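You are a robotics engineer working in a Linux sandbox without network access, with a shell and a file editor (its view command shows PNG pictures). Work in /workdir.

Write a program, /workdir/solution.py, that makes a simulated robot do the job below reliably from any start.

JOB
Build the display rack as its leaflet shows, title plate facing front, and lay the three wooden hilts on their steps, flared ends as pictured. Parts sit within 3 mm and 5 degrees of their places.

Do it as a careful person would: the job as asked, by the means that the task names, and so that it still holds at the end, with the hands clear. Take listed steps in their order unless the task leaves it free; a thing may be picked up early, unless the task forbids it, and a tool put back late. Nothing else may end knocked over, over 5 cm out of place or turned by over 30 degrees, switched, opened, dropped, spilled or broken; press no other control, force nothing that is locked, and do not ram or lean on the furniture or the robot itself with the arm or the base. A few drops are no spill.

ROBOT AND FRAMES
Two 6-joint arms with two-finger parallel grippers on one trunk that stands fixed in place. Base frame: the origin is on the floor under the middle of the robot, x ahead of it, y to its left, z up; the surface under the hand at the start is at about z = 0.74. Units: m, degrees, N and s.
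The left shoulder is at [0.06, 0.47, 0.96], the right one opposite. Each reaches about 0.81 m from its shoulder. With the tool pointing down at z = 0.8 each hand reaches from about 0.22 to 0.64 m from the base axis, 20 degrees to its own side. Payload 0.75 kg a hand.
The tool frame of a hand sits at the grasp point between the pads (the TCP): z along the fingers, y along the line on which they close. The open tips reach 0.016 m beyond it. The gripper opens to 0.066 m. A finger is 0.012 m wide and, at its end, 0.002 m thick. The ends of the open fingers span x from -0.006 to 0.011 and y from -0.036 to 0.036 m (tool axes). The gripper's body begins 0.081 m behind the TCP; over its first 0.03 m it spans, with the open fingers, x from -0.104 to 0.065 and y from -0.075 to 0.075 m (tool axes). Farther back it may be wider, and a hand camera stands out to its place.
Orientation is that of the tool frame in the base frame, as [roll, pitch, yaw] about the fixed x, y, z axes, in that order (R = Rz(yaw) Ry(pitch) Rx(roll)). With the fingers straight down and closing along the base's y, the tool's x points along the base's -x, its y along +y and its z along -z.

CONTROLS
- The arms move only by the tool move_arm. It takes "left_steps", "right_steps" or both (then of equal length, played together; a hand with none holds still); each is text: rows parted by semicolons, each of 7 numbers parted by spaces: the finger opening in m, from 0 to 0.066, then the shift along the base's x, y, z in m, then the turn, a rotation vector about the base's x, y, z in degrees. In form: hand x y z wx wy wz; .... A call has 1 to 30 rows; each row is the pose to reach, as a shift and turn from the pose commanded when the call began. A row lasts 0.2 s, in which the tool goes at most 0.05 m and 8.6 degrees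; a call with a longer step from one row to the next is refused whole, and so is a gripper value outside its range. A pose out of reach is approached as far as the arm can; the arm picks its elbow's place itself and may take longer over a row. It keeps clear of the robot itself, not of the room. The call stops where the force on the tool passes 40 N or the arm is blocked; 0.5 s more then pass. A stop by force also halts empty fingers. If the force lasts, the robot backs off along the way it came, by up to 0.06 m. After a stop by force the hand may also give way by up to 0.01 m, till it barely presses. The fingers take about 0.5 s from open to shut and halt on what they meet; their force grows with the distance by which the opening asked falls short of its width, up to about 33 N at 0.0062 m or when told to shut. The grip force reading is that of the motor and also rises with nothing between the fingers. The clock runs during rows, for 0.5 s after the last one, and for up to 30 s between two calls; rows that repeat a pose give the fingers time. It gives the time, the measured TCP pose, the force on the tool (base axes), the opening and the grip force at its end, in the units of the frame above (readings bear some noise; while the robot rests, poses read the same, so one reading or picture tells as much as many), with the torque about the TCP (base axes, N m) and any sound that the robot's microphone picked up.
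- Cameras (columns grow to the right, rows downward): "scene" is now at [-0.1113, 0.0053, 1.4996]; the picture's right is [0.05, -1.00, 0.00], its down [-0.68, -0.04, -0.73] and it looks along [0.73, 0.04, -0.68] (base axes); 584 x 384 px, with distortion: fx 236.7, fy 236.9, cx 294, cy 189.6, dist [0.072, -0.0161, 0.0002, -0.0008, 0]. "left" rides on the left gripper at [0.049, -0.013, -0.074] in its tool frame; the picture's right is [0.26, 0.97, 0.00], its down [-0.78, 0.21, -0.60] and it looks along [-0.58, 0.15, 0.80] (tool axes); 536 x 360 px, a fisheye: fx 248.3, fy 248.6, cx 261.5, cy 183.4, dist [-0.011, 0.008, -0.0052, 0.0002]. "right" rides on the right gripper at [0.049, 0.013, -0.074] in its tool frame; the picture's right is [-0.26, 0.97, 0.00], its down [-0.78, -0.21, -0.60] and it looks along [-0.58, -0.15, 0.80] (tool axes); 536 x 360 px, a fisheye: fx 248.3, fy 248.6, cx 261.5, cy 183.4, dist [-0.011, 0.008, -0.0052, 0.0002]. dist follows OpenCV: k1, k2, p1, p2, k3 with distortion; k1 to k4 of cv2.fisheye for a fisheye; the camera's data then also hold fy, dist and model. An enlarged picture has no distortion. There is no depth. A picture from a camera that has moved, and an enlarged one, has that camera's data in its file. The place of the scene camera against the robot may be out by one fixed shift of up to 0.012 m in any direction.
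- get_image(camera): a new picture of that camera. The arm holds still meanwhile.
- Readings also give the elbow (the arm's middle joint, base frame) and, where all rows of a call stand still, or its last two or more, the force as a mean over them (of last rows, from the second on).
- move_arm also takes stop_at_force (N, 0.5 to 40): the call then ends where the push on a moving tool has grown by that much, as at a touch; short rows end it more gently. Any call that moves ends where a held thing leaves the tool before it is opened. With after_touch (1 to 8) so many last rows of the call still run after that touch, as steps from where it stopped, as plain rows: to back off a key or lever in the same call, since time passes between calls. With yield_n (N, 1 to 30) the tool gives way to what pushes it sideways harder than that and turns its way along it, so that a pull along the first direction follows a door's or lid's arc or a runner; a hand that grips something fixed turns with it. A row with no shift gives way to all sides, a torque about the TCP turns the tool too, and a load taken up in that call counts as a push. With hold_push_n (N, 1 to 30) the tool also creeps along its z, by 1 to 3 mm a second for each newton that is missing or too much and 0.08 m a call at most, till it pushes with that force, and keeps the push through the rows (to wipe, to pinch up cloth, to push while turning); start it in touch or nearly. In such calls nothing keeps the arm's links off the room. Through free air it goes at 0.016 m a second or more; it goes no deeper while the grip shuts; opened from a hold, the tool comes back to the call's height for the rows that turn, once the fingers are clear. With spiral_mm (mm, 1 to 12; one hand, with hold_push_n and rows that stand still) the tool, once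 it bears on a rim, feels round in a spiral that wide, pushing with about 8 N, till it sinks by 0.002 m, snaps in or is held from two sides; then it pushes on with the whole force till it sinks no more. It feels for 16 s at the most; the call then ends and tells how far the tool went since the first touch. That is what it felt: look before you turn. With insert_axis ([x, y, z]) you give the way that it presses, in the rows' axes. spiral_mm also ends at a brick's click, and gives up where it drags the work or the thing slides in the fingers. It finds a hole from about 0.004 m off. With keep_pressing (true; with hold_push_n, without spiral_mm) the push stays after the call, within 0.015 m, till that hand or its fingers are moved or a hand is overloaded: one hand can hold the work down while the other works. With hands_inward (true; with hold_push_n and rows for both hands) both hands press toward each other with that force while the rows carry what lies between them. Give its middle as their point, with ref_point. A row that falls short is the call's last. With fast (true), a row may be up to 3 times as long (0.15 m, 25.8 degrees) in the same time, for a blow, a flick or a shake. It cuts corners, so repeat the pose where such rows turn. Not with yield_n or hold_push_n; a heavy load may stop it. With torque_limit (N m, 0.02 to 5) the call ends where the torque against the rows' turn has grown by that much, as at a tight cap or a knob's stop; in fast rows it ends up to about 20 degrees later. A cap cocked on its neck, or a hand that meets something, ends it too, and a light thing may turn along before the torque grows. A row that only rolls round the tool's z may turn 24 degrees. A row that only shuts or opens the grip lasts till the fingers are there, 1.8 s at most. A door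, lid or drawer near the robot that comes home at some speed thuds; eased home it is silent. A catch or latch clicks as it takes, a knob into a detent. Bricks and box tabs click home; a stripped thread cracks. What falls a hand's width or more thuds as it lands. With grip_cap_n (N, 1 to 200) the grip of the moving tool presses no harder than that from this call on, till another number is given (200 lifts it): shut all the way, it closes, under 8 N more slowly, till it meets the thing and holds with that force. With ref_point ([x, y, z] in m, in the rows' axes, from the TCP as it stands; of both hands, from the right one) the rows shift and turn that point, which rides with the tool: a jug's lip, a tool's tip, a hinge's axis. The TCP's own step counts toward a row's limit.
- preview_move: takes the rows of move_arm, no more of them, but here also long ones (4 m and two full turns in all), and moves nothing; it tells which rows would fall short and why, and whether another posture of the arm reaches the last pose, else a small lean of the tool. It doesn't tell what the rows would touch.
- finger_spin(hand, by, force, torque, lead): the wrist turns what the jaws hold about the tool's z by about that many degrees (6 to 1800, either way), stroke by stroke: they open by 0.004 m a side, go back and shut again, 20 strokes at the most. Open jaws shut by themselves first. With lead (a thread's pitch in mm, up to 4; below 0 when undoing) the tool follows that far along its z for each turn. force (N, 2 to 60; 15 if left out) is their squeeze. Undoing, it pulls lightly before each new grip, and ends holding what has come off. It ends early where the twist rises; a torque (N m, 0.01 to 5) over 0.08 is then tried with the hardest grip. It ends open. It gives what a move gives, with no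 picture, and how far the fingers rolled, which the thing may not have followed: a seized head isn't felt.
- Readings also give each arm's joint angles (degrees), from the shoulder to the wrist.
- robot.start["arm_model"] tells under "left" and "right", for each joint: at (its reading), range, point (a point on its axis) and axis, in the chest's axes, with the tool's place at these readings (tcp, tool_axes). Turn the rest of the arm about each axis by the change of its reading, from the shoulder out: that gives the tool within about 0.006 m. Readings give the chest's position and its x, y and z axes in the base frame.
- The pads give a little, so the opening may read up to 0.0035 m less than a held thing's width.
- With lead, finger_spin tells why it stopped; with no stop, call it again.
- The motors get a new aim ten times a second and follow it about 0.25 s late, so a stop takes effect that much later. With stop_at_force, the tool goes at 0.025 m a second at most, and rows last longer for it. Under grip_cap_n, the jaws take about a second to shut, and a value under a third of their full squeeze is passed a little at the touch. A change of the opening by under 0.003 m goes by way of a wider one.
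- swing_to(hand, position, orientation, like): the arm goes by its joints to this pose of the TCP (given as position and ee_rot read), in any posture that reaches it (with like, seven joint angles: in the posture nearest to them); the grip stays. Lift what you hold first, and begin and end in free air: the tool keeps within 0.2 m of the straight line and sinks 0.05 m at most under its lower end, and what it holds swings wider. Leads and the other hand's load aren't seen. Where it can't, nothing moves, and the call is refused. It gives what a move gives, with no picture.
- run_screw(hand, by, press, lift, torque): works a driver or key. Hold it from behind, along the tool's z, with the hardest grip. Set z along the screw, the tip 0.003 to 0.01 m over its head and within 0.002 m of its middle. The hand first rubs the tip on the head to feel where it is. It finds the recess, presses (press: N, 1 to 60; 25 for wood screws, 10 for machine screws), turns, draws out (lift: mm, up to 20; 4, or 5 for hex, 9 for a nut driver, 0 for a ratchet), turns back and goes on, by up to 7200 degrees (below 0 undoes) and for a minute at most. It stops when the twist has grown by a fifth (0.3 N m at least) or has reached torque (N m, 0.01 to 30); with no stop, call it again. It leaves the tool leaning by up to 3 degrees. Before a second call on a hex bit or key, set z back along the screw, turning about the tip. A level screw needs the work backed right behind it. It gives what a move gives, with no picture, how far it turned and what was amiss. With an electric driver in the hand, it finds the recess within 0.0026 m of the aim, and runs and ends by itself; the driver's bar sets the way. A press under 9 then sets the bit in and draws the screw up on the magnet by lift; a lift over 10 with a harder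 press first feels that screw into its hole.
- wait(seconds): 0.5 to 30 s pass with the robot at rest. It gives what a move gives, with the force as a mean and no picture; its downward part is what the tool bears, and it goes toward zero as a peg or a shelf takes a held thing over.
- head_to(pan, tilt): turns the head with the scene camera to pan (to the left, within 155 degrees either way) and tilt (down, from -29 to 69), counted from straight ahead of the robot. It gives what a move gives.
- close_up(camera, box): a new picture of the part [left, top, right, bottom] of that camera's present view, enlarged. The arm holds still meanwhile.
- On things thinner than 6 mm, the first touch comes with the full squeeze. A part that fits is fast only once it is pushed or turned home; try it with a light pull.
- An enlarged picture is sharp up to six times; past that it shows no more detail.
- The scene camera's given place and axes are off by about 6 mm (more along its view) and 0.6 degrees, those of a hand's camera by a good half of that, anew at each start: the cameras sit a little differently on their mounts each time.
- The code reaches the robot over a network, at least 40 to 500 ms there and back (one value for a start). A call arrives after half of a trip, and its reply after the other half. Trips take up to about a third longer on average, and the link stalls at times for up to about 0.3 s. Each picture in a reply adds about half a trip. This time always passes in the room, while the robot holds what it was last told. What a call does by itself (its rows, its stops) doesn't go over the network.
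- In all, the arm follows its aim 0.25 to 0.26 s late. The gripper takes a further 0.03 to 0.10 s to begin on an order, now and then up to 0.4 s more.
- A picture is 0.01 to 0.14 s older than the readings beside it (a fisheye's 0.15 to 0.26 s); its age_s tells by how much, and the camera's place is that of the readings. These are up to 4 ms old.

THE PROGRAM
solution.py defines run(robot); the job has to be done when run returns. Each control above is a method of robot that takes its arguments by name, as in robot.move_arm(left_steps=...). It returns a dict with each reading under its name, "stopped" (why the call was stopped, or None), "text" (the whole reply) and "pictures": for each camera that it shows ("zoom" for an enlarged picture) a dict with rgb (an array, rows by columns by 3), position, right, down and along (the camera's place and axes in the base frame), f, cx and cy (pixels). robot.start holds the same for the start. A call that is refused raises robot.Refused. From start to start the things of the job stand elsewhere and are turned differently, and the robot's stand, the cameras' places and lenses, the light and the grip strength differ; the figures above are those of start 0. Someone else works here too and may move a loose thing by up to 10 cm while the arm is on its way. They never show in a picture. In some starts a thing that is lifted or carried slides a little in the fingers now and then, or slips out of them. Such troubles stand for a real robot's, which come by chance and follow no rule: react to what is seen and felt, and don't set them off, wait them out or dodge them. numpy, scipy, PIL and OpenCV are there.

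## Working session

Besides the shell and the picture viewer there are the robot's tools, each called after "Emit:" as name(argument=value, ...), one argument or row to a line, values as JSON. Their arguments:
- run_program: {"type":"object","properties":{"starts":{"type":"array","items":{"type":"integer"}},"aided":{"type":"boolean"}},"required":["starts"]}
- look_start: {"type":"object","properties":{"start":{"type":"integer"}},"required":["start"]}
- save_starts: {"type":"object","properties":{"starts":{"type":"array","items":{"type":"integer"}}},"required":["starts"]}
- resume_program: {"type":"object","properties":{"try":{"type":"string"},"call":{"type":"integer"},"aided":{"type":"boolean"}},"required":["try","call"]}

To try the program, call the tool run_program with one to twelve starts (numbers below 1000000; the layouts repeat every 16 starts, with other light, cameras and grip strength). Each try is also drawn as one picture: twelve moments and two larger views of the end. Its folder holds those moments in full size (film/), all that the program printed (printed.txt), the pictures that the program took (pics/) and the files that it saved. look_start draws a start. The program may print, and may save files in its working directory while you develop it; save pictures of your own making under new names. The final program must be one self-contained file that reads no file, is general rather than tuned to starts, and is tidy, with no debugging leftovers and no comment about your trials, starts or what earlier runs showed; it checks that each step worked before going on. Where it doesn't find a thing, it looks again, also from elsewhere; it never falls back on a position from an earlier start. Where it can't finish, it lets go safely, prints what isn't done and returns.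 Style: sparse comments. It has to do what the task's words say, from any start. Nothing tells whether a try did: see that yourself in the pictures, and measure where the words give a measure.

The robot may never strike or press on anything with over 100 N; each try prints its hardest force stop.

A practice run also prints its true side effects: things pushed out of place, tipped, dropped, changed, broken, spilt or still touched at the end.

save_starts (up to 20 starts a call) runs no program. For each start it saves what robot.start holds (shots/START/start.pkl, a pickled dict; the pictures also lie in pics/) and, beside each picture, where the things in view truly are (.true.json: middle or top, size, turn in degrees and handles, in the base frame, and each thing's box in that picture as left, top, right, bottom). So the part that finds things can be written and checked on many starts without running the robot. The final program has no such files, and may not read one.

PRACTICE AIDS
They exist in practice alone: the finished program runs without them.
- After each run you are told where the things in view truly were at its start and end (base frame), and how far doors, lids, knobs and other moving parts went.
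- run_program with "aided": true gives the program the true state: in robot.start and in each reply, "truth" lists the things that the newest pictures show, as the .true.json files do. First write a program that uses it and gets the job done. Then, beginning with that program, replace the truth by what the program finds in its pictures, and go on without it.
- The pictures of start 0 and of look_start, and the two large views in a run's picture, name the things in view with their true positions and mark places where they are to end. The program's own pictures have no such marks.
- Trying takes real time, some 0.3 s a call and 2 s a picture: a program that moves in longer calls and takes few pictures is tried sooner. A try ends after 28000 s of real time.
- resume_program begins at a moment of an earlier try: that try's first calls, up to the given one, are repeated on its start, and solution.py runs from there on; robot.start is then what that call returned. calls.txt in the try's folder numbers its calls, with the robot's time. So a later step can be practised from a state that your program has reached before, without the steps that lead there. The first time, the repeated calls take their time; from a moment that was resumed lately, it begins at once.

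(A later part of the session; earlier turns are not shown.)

```bash
cd /workdir; head -12 runs/009_start1/printed.txt; ls runs/009_start1/pics/*.png | xargs -n1 basename | tr '\n' ' '
```

```text
right [ 0.42 -0.33  1.05] err mm [-0.1  2.1 -7.3] deg [-0.5  1.   0.1] [38.3, -18.5, 0.0, 134.9, -81.9, 34.4, 98.8] [3.8, 4.9, 0.5] 2.6 None
left [0.42 0.33 1.05] err mm [ 1.3  2.2 -7.4] deg [0.7 1.  0.5] [37.7, -18.6, 0.0, 134.9, -81.6, 34.4, 98.3] [5.2, -3.3, 1.5] 4.9 None
0.066 0.0658 0.0658 0.0 0.1
0.04 0.04 0.0403 0.3 0.0
0.016 0.0162 0.0161 0.1 0.1
0.0 0.0001 0.0 19.5 19.4
0.03 0.03 0.03 0.2 0.1
right [ 0.25 -0.55  1.05] err mm [-2.   1.3 -7.9] deg [ 0.3  1.5 -0. ] [-22.4, -28.5, 0.0, 120.5, -0.3, 89.5, -22.4] [-0.4, 1.2, -3.6] 16.4 None
left [0.36 0.05 1.05] err mm [  0.6   4.4 -10.8] deg [1.2 1.2 0.5] [38.6, 10.0, 0.0, 116.5, -65.7, -49.1, 92.2] [-4.4, 4.2, 0.6] 18.8 None
left [0.36 0.05 1.05] err mm [  0.5   3.3 -10.3] deg [1.  1.3 0.5] [38.7, 10.1, 0.0, 116.3, -65.6, -49.1, 2.2] [-1.5, 3.1, -1.0] 22.6 None
left [0.36 0.05 1.05] err mm [-0.2  2.6 -9.8] deg [1.  0.2 0.2] [38.7, 10.2, 0.0, 116.2, -65.6, -49.4, 46.2] [-3.4, 3.2, 0.8] 25.7 None
left [0.4  0.03 1.  ] err mm [ -0.5   4.7 -10.8] deg [0.9 1.4 0.6] [39.8, 20.6, 0.0, 88.9, -128.0, -48.0, -77.5] [-6.1, 5.8, -0.6] 29.9 None
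000_left.png 000_right.png 000_scene.png 005_left.png 006_zoom.png 007_right.png 008_zoom.png 010_left.png 011_zoom.png 012_right.png 013_zoom.png 015_left.png 016_zoom.png 017_right.png 018_zoom.png 021_left.png 022_zoom.png 023_right.png 024_zoom.png 030_scene.png 031_zoom.png 032_zoom.png 035_scene.png 036_zoom.png 037_zoom.png 040_scene.png 041_zoom.png 042_zoom.png 
```

```bash
cd /workdir; ls -la . src runs; wc -l src/*.py *.py; cat src/a_geom.py
```

```text
.:
total 260
drwxr-xr-x  8 agent agent   4096 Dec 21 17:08 .
drwxr-xr-x 22 root  root    4096 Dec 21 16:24 ..
-rw-r--r--  1 agent agent   3566 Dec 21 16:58 bundle.py
-rw-r--r--  1 agent agent 136467 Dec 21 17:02 calib.pkl
-rw-r--r--  1 agent agent  20555 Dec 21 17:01 cams.pkl
-rw-r--r--  1 agent agent   1308 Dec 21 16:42 dev.py
-rw-r--r--  1 agent agent   2119 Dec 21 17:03 errfit.py
-rw-r--r--  1 agent agent   1615 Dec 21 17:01 errmodel.py
-rw-r--r--  1 agent agent   1836 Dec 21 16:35 explib.py
-rw-r--r--  1 agent agent   7858 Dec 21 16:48 fitgeo.py
-rw-r--r--  1 agent agent   2780 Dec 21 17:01 geo.json
-rw-r--r--  1 agent agent    663 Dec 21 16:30 mont.py
drwxr-xr-x  2 agent agent   4096 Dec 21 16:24 pics
-rw-r--r--  1 agent agent    662 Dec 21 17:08 plot.py
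-rw-r--r--  1 agent agent   2648 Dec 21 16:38 rect0.py
drwxr-xr-x 16 agent agent   4096 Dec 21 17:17 runs
drwxr-xr-x 18 agent agent   4096 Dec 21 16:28 shots
-rw-r--r--  1 agent agent  15634 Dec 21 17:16 solution.py
drwxr-xr-x  2 agent agent   4096 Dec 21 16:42 src
drwxr-xr-x  3 agent agent   4096 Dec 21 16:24 start0
drwxr-xr-x  2 agent agent  12288 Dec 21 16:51 tmp

runs:
total 64
drwxr-xr-x 16 agent agent 4096 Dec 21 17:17 .
drwxr-xr-x  8 agent agent 4096 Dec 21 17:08 ..
drwxr-xr-x  3 agent agent 4096 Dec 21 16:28 002_start1
drwxr-xr-x  4 agent agent 4096 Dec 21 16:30 003_start0
drwxr-xr-x  4 agent agent 4096 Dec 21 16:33 004_start14
drwxr-xr-x  4 agent agent 4096 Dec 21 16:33 004_start15
drwxr-xr-x  4 agent agent 4096 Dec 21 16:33 004_start2
drwxr-xr-x  4 agent agent 4096 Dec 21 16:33 004_start3
drwxr-xr-x  4 agent agent 4096 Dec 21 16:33 004_start5
drwxr-xr-x  4 agent agent 4096 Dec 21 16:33 004_start9
drwxr-xr-x  4 agent agent 4096 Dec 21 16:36 005_start0
drwxr-xr-x  4 agent agent 4096 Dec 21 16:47 006_start0
drwxr-xr-x  4 agent agent 4096 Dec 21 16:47 006_start20
drwxr-xr-x  4 agent agent 4096 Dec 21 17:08 007_start1
drwxr-xr-x  4 agent agent 4096 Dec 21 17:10 008_start1
drwxr-xr-x  4 agent agent 4096 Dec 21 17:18 009_start1

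src:
total 40
drwxr-xr-x 2 agent agent  4096 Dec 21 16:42 .
drwxr-xr-x 8 agent agent  4096 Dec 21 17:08 ..
-rw-r--r-- 1 agent agent  9038 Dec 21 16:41 a_geom.py
-rw-r--r-- 1 agent agent 13492 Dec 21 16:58 b_vision.py
-rw-r--r-- 1 agent agent  3336 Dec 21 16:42 c_kin.py
  243 src/a_geom.py
  291 src/b_vision.py
   78 src/c_kin.py
   68 bundle.py
   27 dev.py
   34 errfit.py
   24 errmodel.py
   33 explib.py
  119 fitgeo.py
   14 mont.py
   10 plot.py
   34 rect0.py
  383 solution.py
 1358 total
import itertools

import cv2
import numpy as np
from scipy.spatial import ConvexHull
from scipy.spatial.transform import Rotation

MM = 0.001
EX, EY, EZ = np.eye(3)


# ---------------------------------------------------------------- poses

def unit(v):
    v = np.asarray(v, float)
    return v / np.maximum(np.linalg.norm(v, axis=-1, keepdims=True), 1e-12)


def rotv(v):
    return cv2.Rodrigues(np.asarray(v, float))[0]


def rot(axis, degrees):
    return rotv(unit(axis) * np.radians(degrees))


def logr(R):
    return Rotation.from_matrix(R).as_rotvec()


def angle(R):
    return np.degrees(np.arccos(np.clip((np.trace(R[:3, :3]) - 1) / 2, -1, 1)))


def between(a, b):
    return np.degrees(np.arccos(np.clip(unit(a) @ unit(b), -1, 1)))


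def align(a, b):
    c = np.cross(a, b)
    return rot(c, between(a, b)) if np.linalg.norm(c) > 1e-9 else np.eye(3)


def pose(p=(0, 0, 0), R=None):
    T = np.eye(4)
    T[:3, 3] = p
    if R is not None:
        T[:3, :3] = R
    return T


def at(x, y, z, yaw=0):
    return pose(np.array([x, y, z]) * MM, rot(EZ, yaw))


def inv(T):
    return pose(-T[:3, :3].T @ T[:3, 3], T[:3, :3].T)


def apply(T, P):
    return np.asarray(P) @ T[:3, :3].T + T[:3, 3]


def shifted(T, d):
    return pose(T[:3, 3] + d, T[:3, :3])


def nudge(T, d):
    return T @ pose(d[:3], rotv(d[3:]))


def offset(A, B):
    D = inv(A) @ B
    return np.r_[D[:3, 3], logr(D[:3, :3])]


def gap(A, B):
    return np.linalg.norm(A[:3, 3] - B[:3, 3]), angle(A[:3, :3].T @ B[:3, :3])


def blend(A, B, s):
    return pose(A[:3, 3] + s * (B[:3, 3] - A[:3, 3]), rotv(s * logr(B[:3, :3] @ A[:3, :3].T)) @ A[:3, :3])


def spread(mm, degrees):
    return np.r_[np.broadcast_to(mm, 3) * MM, np.radians(np.broadcast_to(degrees, 3))]


# ---------------------------------------------------------------- shapes

class Convex:
    def __init__(self, points):
        hull = ConvexHull(points)
        self.points = np.asarray(points)[hull.vertices]
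        planes = np.unique(np.round(hull.equations, 6), axis=0)
        self.n, self.d = planes[:, :3], planes[:, 3]
        self.centre = (self.points.min(0) + self.points.max(0)) / 2
        self.radius = np.linalg.norm(self.points - self.centre, axis=1).max()

    def distance(self, P):
        return (P @ self.n.T + self.d).max(-1)

    def blocks(self, eye, P, grow):
        ray = P - eye
        s = np.clip(ray @ (self.centre - eye) / (ray * ray).sum(1), 0, 1)
        near = np.linalg.norm(eye + s[:, None] * ray - self.centre, axis=1) < self.radius + 2 * abs(grow)
        if near.any():
            rate = ray[near] @ self.n.T
            rate[np.abs(rate) < 1e-12] = 1e-12
            t = (grow - self.d - self.n @ eye) / rate
            enter = np.where(rate < 0, t, 0).max(1)
            leave = np.where(rate > 0, t, 1).min(1)
            near[near] = np.maximum(enter, 0) < np.minimum(leave, 1)
        return near


class Shape:
    """Edges to look for and convex solids that hide them. Built in mm, kept in m."""

    def __init__(self, tone=0):
        self.tone = tone
        self.rows, self.cones, self.solids, self.groups = [], [], [], 0
        self._table = None

    def edge(self, a, b, n1, n2, bevel=0.0, weight=1.0, sign=0, outline=False, same=False):
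        self.groups += not same
        self.rows.append(np.r_[np.multiply(a, MM), np.multiply(b, MM), n1, n2, bevel * MM, weight, sign,
                               outline, self.groups])
        return self

    @property
    def table(self):
        if self._table is None:
            self._table = np.array(self.rows).reshape(-1, 17)
        return self._table

    @property
    def points(self):
        return np.vstack([s.points for s in self.solids])

    def solid(self, points):
        self.solids.append(Convex(np.asarray(points, float) * MM))
        return self

    def block(self, x, y, z):
        return self.solid(list(itertools.product(x, y, z)))

    def box(self, x, y, z, bevel=0.0, foot=0.0, weight=1.0):
        ends = (x, y, z)
        for k in range(3):
            i, j = (k + 1) % 3, (k + 2) % 3
            for a, b in itertools.product((0, 1), (0, 1)):
                p = np.zeros((2, 3))
                p[:, k], p[:, i], p[:, j] = ends[k], ends[i][a], ends[j][b]
                w = foot if p[:, 2].max() == z[0] else 1
                if w:
                    self.edge(*p, np.eye(3)[i] * (2 * a - 1), np.eye(3)[j] * (2 * b - 1), bevel, w * weight)
        return self.block(x, y, z)

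    def slab(self, outline, half, bevel=0.0, skip=()):
        """An anticlockwise outline in x, z drawn out along y."""
        p = np.array(outline, float)
        side = unit(np.roll(p, -1, 0) - p)
        normal = np.c_[side[:, 1], np.zeros(len(p)), -side[:, 0]]
        for i in range(len(p)):
            j = (i + 1) % len(p)
            if i not in skip:
                for s in (-1, 1):
                    self.edge([p[i, 0], s * half, p[i, 1]], [p[j, 0], s * half, p[j, 1]], normal[i], s * EY, bevel)
            convex = side[i, 0] * side[j, 1] - side[i, 1] * side[j, 0] > 0
            if convex or not (i in skip or j in skip):
                self.edge([p[j, 0], -half, p[j, 1]], [p[j, 0], half, p[j, 1]], normal[i], normal[j],
                          bevel * convex, 1 if convex else 0.5)
        return self

    def rim(self, corners, normal, weight=1.0, sign=0, curved=False):
        """The mouth of a hole; sign 1 says that the hole is the darker side."""
        c = np.array(corners, float)
        for i, (a, b) in enumerate(zip(c, np.roll(c, -1, 0))):
            inward = unit(np.cross(normal, b - a))
            inward *= np.sign(inward @ (c.mean(0) - a))
            self.edge(a, b, normal, inward, -1, weight, sign, same=curved and i % 4 > 0)
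        return self

    def slot(self, x, y, z, length, width, sign=1):
        return self.rim([[x + i * length / 2, y + j * width / 2, z]
                         for i, j in ((-1, -1), (1, -1), (1, 1), (-1, 1))], EZ, sign=sign)

    def bore(self, x, y, z, radius, up=1):
        a = np.arange(16) * np.pi / 8
        r = radius * 1.013
        return self.rim(np.c_[x + r * np.cos(a), y + r * np.sin(a), np.full(16, z)], up * EZ, sign=1, curved=True)

    def turned(self, profile, x=0.0, y=0.0, creases=(), body=None):
        """A profile of (z, radius) points turned about an axis along z."""
        p = np.array(profile, float)
        side = unit(np.diff(p, axis=0))
        normal = np.c_[-side[:, 1], side[:, 0]]
        a = np.arange(25) * np.pi / 12
        ring = np.c_[np.cos(a), np.sin(a), np.zeros(25)]
        centre = np.array([x, y, 0.0])
        for i in range(len(p) - 1):
            if abs(side[i, 0]) > 0.3:
                self.groups += 2
                self.cones.append((centre * MM, p[i] * MM, p[i + 1] * MM, normal[i], self.groups))
            if i and side[i - 1, 0] * side[i, 1] - side[i - 1, 1] * side[i, 0] < -0.3 or i in creases:
                c = centre + p[i, 0] * EZ + ring * p[i, 1] * 1.006
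                for k in range(24):
                    out = unit(ring[k] + ring[k + 1])
                    self.edge(c[k], c[k + 1], *(n[0] * EZ + n[1] * out for n in normal[i - 1:i + 1]),
                              outline=i not in creases, same=k % 6 > 0)
        for piece in body or [profile]:
            self.solid([centre + z * EZ + r * e for z, r in piece for e in ring[:24:2]])
        return self

    def edges(self, eye):
        """Rows of a, b, outward, weight, sign, group of the edges that face the eye."""
        e = self.table
        a, b, n1, n2 = e[:, 0:3], e[:, 3:6], e[:, 6:9], e[:, 9:12]
        bevel, weight, sign, outline, group = e[:, 12:].T
        sight = unit(eye - (a + b) / 2)
        f1, f2 = (n1 * sight).sum(1), (n2 * sight).sum(1)
        hole = bevel < 0
        contour = ~hole & (np.minimum(f1, f2) < 0.04)
        keep = np.where(hole, f1 > 0.12, (np.maximum(f1, f2) > 0.05) & (contour | (outline == 0)))
        mid = unit(n1 + n2)
        across = unit(np.cross(b - a, sight))
        across *= np.sign((across * mid).sum(1))[:, None]
        out = np.where(contour[:, None], across, mid)
        move = np.maximum(bevel, 0)[:, None] * (out - mid / np.maximum((mid * n1).sum(1), 0.3)[:, None])
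        out = np.where(hole[:, None], -n2, out)
        sign = np.where(contour, self.tone, sign)
        weight = weight * np.where(contour | hole, 1, 0.6)
        rows = [np.c_[a + move, b + move, out, weight, sign, group][keep]]
        for centre, p, q, n, group in self.cones:
            v = eye - centre
            c = (n[1] * p[1] + n[0] * (p[0] - v[2])) / (n[1] * np.hypot(v[0], v[1]) + 1e-12)
            for k in (0, 1) if abs(c) < 0.97 else ():
                phi = np.arctan2(v[1], v[0]) + (2 * k - 1) * np.arccos(c)
                d = np.array([np.cos(phi), np.sin(phi), 0])
                rows.append(np.r_[centre + p[0] * EZ + p[1] * d, centre + q[0] * EZ + q[1] * d,
                                  n[0] * EZ + n[1] * d, 1, self.tone, group - k][None])
        return np.vstack(rows)
```

```bash
cd /workdir; cat src/b_vision.py src/c_kin.py
```

```text
# ---------------------------------------------------------------- model-based vision

class Frame:
    """A pose under a parent frame, with a prior for fitting and an optional shape."""

    def __init__(self, T=None, parent=None, shape=None, name="", grow=-0.4 * MM):
        self.T = np.eye(4) if T is None else T
        self.parent, self.shape, self.name, self.grow = parent, shape, name, grow
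        self.mean, self.root, self.cov = self.T, np.eye(6) * 1e3, np.eye(6) * 1e-6

    @property
    def world(self):
        return self.T if self.parent is None else self.parent.world @ self.T

    def under(self, other):
        return self is other or (self.parent is not None and self.parent.under(other))

    def attach(self, parent):
        self.T = self.world if parent is None else inv(parent.world) @ self.world
        self.parent = parent

    def expect(self, sigma, T=None):
        if T is not None:
            self.T = T
        self.mean = self.T
        self.cov = np.diag(np.square(sigma)) if np.ndim(sigma) == 1 else sigma
        self.root = np.linalg.cholesky(np.linalg.inv(self.cov)).T
        return self


class View:
    def __init__(self, picture, frame):
        self.frame = frame
        self.f = np.array([picture["f"], picture.get("fy", picture["f"])], float)
        self.c = np.array([picture["cx"], picture["cy"]], float)
        self.model = picture.get("model", "pinhole")
        self.k = np.array(picture.get("dist", np.zeros(5)), float)
        self.rgb = np.asarray(picture["rgb"])
        self.size = np.array(self.rgb.shape[1::-1])
        self.image = cv2.GaussianBlur(self.rgb.astype(np.float32), (0, 0), 0.7)
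        self.blurred = {0: self.image}
        self.bystanders = []

    def smooth(self, sigma):
        if sigma not in self.blurred:
            self.blurred[sigma] = cv2.GaussianBlur(self.image, (0, 0), sigma)
        return self.blurred[sigma]

    def pixels(self, P):
        k = self.k
        if self.model == "fisheye":
            r = np.maximum(np.hypot(P[..., 0], P[..., 1]), 1e-12)
            t = np.minimum(np.arctan2(r, P[..., 2]), 1.7)
            s = t * t
            return P[..., :2] * (t * (1 + s * (k[0] + s * (k[1] + s * (k[2] + s * k[3])))) / r)[..., None] * self.f + self.c
        p = P[..., :2] / np.maximum(P[..., 2:], 1e-4)
        if self.model != "pinhole":
            x, y = p[..., 0], p[..., 1]
            s = np.minimum(x * x + y * y, 3)
            p = p * (1 + s * (k[0] + s * k[1]))[..., None] + np.stack(
                [2 * k[2] * x * y + k[3] * (s + 2 * x * x), k[2] * (s + 2 * y * y) + 2 * k[3] * x * y], -1)
        return p * self.f + self.c

    def project(self, P):
        return self.pixels(apply(inv(self.frame.world), P))

    def rays(self, uv):
        """World directions of pixels."""
        p = ((np.asarray(uv, float).reshape(-1, 2) - self.c) / self.f)
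        if self.model == "fisheye":
            r = np.maximum(np.linalg.norm(p, axis=1), 1e-9)
            t = r.copy()
            for _ in range(5):
                t = r / (1 + t * t * np.polyval(self.k[3::-1], t * t))
            d = np.c_[p * (np.sin(t) / r)[:, None], np.cos(t)]
        else:
            q = cv2.undistortPoints(p[:, None], np.eye(3), self.k)[:, 0]
            d = unit(np.c_[q, np.ones(len(q))])
        return d @ self.frame.world[:3, :3].T

    def on_plane(self, uv, z):
        eye, d = self.frame.world[:3, 3], self.rays(uv)
        return eye + d * ((z - eye[2]) / np.minimum(d[:, 2], -1e-3))[:, None]

    def inside(self, uv, margin=4):
        ok = ((uv > margin) & (uv < self.size - 1 - margin)).all(-1)
        if self.model == "fisheye":
            ok &= np.linalg.norm((uv - self.c) / self.f, axis=-1) < 1.0
        return ok

    def derivative(self, P):
        return np.stack([self.pixels(P + e * 1e-5) - self.pixels(P - e * 1e-5) for e in np.eye(3)], -1) / 2e-5


def hidden(eye, P, things):
    out = np.zeros(len(P), bool)
    for thing in things:
        back = inv(thing.world)
        e, Q = apply(back, eye), apply(back, P)
        for solid in thing.shape.solids:
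            out |= solid.blocks(e, Q, thing.grow)
    return out


def lookup(image, uv):
    flat = np.clip(uv, -5, 5000).astype(np.float32).reshape(-1, 2)
    pad = -len(flat) % 1024
    flat = np.vstack([flat, np.zeros((pad, 2), np.float32)]).reshape(-1, 1024, 2)
    values = cv2.remap(image, flat, None, cv2.INTER_LINEAR, borderMode=cv2.BORDER_REPLICATE)
    return values.reshape((-1,) + image.shape[2:])[:uv.size // 2].reshape(uv.shape[:-1] + image.shape[2:])


class Marks:
    """Points along the visible edges of one thing in one view."""

    def __init__(self, view, thing, blockers, spacing=5.0):
        self.view, self.thing = view, thing
        eye = view.frame.world[:3, 3]
        e = thing.shape.edges(apply(inv(thing.world), eye))
        T = inv(view.frame.world) @ thing.world
        a, b = apply(T, e[:, 0:3]), apply(T, e[:, 3:6])
        length = np.arccos(np.clip((unit(a) * unit(b)).sum(1), -1, 1)) * view.f[0]
        count = np.clip(np.round(length / spacing), length > 1.2, 80).astype(int)
        i = np.repeat(np.arange(len(e)), count)
        s = (np.arange(len(i)) - np.repeat(np.cumsum(count) - count, count) + 0.5) / count[i]
        ra, rb = np.linalg.norm(a, axis=1)[i], np.linalg.norm(b, axis=1)[i]
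        s = s * ra / (s * ra + (1 - s) * rb)
        P = e[i, 0:3] + s[:, None] * (e[i, 3:6] - e[i, 0:3])
        Q = apply(T, P)
        ok = view.inside(view.pixels(Q)) & (Q[:, 2] > 0.01)
        if ok.any():
            ok[ok] = ~hidden(eye, apply(thing.world, P[ok]), blockers + view.bystanders)
        self.index, self.share, self.P, e, Q = i[ok], s[ok], P[ok], e[i[ok]], Q[ok]
        D = view.derivative(Q) @ T[:3, :3]
        along = unit(np.einsum("nij,nj->ni", D, e[:, 3:6] - e[:, 0:3]))
        normal = np.c_[-along[:, 1], along[:, 0]]
        self.normal = normal * np.where(np.einsum("ni,nij,nj->n", normal, D, e[:, 6:9]) < 0, -1, 1)[:, None]
        self.uv = view.pixels(Q)
        self.weight, self.sign, self.group = e[:, 9], e[:, 10], e[:, 11].astype(int)
        self.scale = view.f[0] / np.linalg.norm(Q, axis=1)

    def __len__(self):
        return len(self.P)

    def linear(self, free):
        """How far each point has gone along its normal, and the derivative by the free frames."""
        camera = self.view.frame.world
        X = apply(self.thing.world, self.P)
        Q = apply(inv(camera), X)
        g = np.einsum("ni,nij->nj", self.normal, self.view.derivative(Q)) @ camera[:3, :3].T
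        J = np.zeros((len(X), 6 * len(free)))
        for k, frame in enumerate(free):
            s = int(self.thing.under(frame)) - int(self.view.frame.under(frame))
            if s:
                W = frame.world
                h = g @ W[:3, :3]
                J[:, 6 * k:6 * k + 6] = s * np.c_[h, np.cross(apply(inv(W), X), h)]
        return ((self.view.pixels(Q) - self.uv) * self.normal).sum(1), J

    def contrast(self, reach, blur=0):
        """Edge strength along each normal at whole pixels, and its gain for the brightness there."""
        s = np.arange(-reach - 1, reach + 2)
        along = np.c_[self.normal[:, 1], -self.normal[:, 0]]
        uv = self.uv[:, None] + s[None, :, None] * self.normal[:, None]
        image = self.view.smooth(blur)
        lines = [lookup(image, uv + t * along[:, None]) for t in (-1.5, 0, 1.5)]
        mean = sum(lines) / 3
        step = (mean[:, 2:] - mean[:, :-2]) / 2
        strength = np.sqrt((step ** 2).mean(-1))
        skew = np.sqrt((((lines[2] - lines[0])[:, 1:-1] / 3) ** 2).mean(-1))
        strength = strength * (strength ** 2 / (strength ** 2 + 3 * skew ** 2 + 1e-6))
        wrong = self.sign[:, None] * step.sum(-1) < 0
        gain = 8 / np.sqrt(mean[:, 1:-1].mean(-1) + 12)
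        return np.where(wrong, 0.25, 1) * strength * self.view.inside(uv[:, 1:-1], 1), gain

    def find_edges(self, reach):
        c, gain = self.contrast(reach)
        left, mid, right = c[:, :-2], c[:, 1:-1], c[:, 2:]
        level = mid * gain[:, 1:-1]
        peak = np.where((mid > left) & (mid >= right) & (level > 0.9), level, 0)
        place = np.arange(1 - reach, reach) + 0.5 * (left - right) / np.minimum(left - 2 * mid + right, -1e-6)
        best = np.argsort(-peak, 1)[:, :4]
        self.found, self.strength = np.take_along_axis(place, best, 1), np.take_along_axis(peak, best, 1)

    def match(self, moved, tolerance):
        """Residual and weight of the likeliest edge for each point."""
        r = self.found - moved[:, None]
        tolerance = tolerance + 0.08 * MM * self.scale[:, None]
        trust = self.strength ** 2 / (self.strength ** 2 + 9)
        fit = np.maximum(1 - (r / (2.2 * tolerance)) ** 2, 0) ** 2
        best = np.argmax(fit * trust * self.strength ** 0.3, 1)[:, None]
        self.residual, self.support = (np.take_along_axis(v, best, 1)[:, 0] for v in (r, fit * trust))
        crowd = np.bincount(self.group, self.support)[self.group]
        variance = 0.5 ** 2 + crowd * (0.15 ** 2 + (0.1 * MM * self.scale) ** 2)
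        return self.residual, self.support * self.weight / variance


class Fit:
    """Moves the free frames until the edges of the things lie on the edges in the views."""

    def __init__(self, views, things, blockers, free):
        self.views, self.things, self.blockers, self.free = views, things, blockers, free
        self.marks = []

    def mark(self, spacing):
        marks = (Marks(v, t, self.blockers, spacing) for v in self.views for t in self.things
                 if any(t.under(f) != v.frame.under(f) for f in self.free))
        self.marks = [m for m in marks if len(m)]
        return bool(self.marks)

    def prior(self):
        n = len(self.free)
        H, g = np.zeros((6 * n, 6 * n)), np.zeros(6 * n)
        for k, frame in enumerate(self.free):
            part = slice(6 * k, 6 * k + 6)
            H[part, part] = frame.root.T @ frame.root
            g[part] = H[part, part] @ offset(frame.T, frame.mean)
        return H, g

    def step(self, d):
        for k, frame in enumerate(self.free):
            frame.T = nudge(frame.T, d[6 * k:6 * k + 6])

    def search(self, rounds=3, count=1500):
        """Random search within the priors, on edge strength that sharpens from round to round."""
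        rng = np.random.default_rng(0)
        H, g = self.prior()
        root = np.linalg.cholesky(np.linalg.inv(H))
        for stage in range(rounds):
            if not self.mark(9.0):
                return self
            J = np.vstack([m.linear(self.free)[1] for m in self.marks])
            wander = np.percentile(np.linalg.norm(J @ root, axis=1), 80)
            reach = int(np.clip(3 * wander, 6, 90))
            profile = np.vstack([np.multiply(*m.contrast(reach, 1.0 if wander < 8 else 2.0)) for m in self.marks])
            weight = np.concatenate([m.weight / np.sqrt(len(m) + 20) for m in self.marks])
            if len(J) > 500:
                some = rng.choice(len(J), 500, replace=False)
                J, profile, weight = J[some], profile[some], weight[some]
            profile = (profile / (profile + 3)).astype(np.float32)
            weight = weight / weight.sum()
            H, g = self.prior()
            centre = np.linalg.solve(H, g)
            seeds, width = np.zeros((1, len(H))), 1.0
            for _ in range(5):
                blur = max(0.8, 0.22 * wander * width)
                soft = cv2.GaussianBlur(profile, (2 * int(3 * blur) + 1, 1), blur)
                soft = np.pad(soft - soft.mean(1, keepdims=True), ((0, 0), (1, 1)))
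                d = seeds[rng.integers(len(seeds), size=count)] + width * rng.standard_normal((count, len(H))) @ root.T
                d[:len(seeds)] = seeds
                column = np.clip(np.rint(d @ J.T).astype(int) + reach + 1, 0, 2 * reach + 2)
                score = soft[np.arange(len(J)), column] @ weight
                score -= 0.002 * np.einsum("ni,ij,nj->n", d - centre, H, d - centre) / len(self.free)
                seeds, width = d[np.argsort(-score)[:20]], width * 0.55
            self.step(seeds[0])
            root = root * 0.4
        return self

    def refine(self, tolerances=(3.0, 1.5, 0.9)):
        H = self.prior()[0]
        for tolerance in tolerances:
            if not self.mark(5.0):
                break
            for m in self.marks:
                m.find_edges(int(3 * tolerance + 4))
            for _ in range(4):
                H, g = self.prior()
                for m in self.marks:
                    moved, J = m.linear(self.free)
                    r, w = m.match(moved, tolerance)
                    H += J.T @ (J * w[:, None])
                    g += J.T @ (r * w)
                self.step(np.linalg.solve(H, g))
        self.cov = np.linalg.inv(H)
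        for k, frame in enumerate(self.free):
            frame.cov = self.cov[6 * k:6 * k + 6, 6 * k:6 * k + 6]
        return self

    def quality(self, *things, view=None):
        """The share of the edge points that found their edge, and their number."""
        marks = [m for m in self.marks if (not things or m.thing in things) and view in (None, m.view)]
        total = sum(m.weight.sum() for m in marks)
        return sum((m.support * m.weight).sum() for m in marks) / (total + 1e-9), sum(map(len, marks))


def camera_pose(picture):
    R = np.array([picture[k] for k in ("right", "down", "along")], float).T
    u, _, v = np.linalg.svd(R)
    return pose(picture["position"], u @ v)


# ---------------------------------------------------------------- kinematics

JOINTS = [0, 1, 3, 4, 5, 6]
UPPER_ARM, FOREARM, HAND = np.array([0.05955, 0, 0.3]), 0.3, 0.1997


def rz(a):
    c, s = np.cos(a), np.sin(a)
    return np.array([[c, -s, 0], [s, c, 0], [0, 0, 1]])


def ry(a):
    c, s = np.cos(a), np.sin(a)
    return np.array([[c, 0, s], [0, 1, 0], [-s, 0, c]])


class Chain:
    """One arm; joint angles in radians, without the dummy third joint."""

    def __init__(self, model, chest):
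        self.shoulder = np.array(chest) + model["point"][1]
        self.way = np.sign(model["axis"][0][2])
        self.low, self.high = np.radians(np.array(model["range"])[JOINTS]).T

    def links(self, q):
        base = rz(self.way * q[0])
        upper, fore = base @ ry(q[1]), base @ ry(q[1] + q[2])
        elbow = self.shoulder + upper @ UPPER_ARM
        wrist = elbow + fore[:, 2] * FOREARM
        rolled = fore @ rz(self.way * q[3])
        tool = rolled @ ry(q[4]) @ rz(self.way * q[5])
        axes = np.array([self.way * EZ, base[:, 1], base[:, 1], self.way * fore[:, 2], rolled[:, 1],
                         self.way * tool[:, 2]])
        points = np.array([self.shoulder, self.shoulder, elbow, wrist, wrist, wrist])
        return pose(wrist + tool[:, 2] * HAND, tool), axes, points

    def fk(self, q):
        return self.links(q)[0]

    def jacobian(self, q):
        """Motion of the tool in its own axes by the joints."""
        T, axes, points = self.links(q)
        return np.vstack([(np.cross(axes, T[:3, 3] - points) @ T[:3, :3]).T, (axes @ T[:3, :3]).T])

    def solutions(self, T, margin=0.0):
        d = T[:3, 3] - T[:3, 2] * HAND - self.shoulder
        upper, reach = np.linalg.norm(UPPER_ARM), np.linalg.norm(d)
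        c = (reach ** 2 - upper ** 2 - FOREARM ** 2) / (2 * upper * FOREARM)
        if abs(c) > 1:
            return []
        bend, crank = np.arccos(c), np.arctan2(UPPER_ARM[0], UPPER_ARM[2])
        waist = np.arctan2(d[1], d[0])
        lean = np.arctan2(np.hypot(d[0], d[1]), d[2]) - np.arctan2(FOREARM * np.sin(bend), upper + FOREARM * c)
        M = (rz(waist) @ ry(lean + bend)).T @ T[:3, :3]
        found = []
        for s in (1, -1):
            q = np.array([self.way * waist, lean - crank, bend + crank, self.way * np.arctan2(s * M[1, 2], s * M[0, 2]),
                          s * np.arccos(np.clip(M[2, 2], -1, 1)), self.way * np.arctan2(s * M[2, 1], -s * M[2, 0])])
            if (q > self.low + margin).all() and (q < self.high - margin).all():
                found.append(q)
        return found

    def ik(self, T, near, margin=0.0):
        found = self.solutions(T, margin)
        return min(found, key=lambda q: np.abs(q - near).sum()) if found else None

    def from_reading(self, angles, T):
        """The joint angles, sharpened by the finer reading of the tool's place."""
        q = np.radians(np.array(angles)[JOINTS])
        w = np.r_[np.full(3, 1 / (0.1 * MM)), np.full(3, 1 / np.radians(0.1))]
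        A = np.vstack([self.jacobian(q) * w[:, None], np.eye(6) / np.radians(0.1)])
        return q + np.linalg.lstsq(A, np.r_[offset(self.fk(q), T) * w, np.zeros(6)], rcond=None)[0]


def read_pose(reply, side):
    return pose(reply[side + "_position"], Rotation.from_euler("xyz", reply[side + "_ee_rot"], degrees=True).as_matrix())
```

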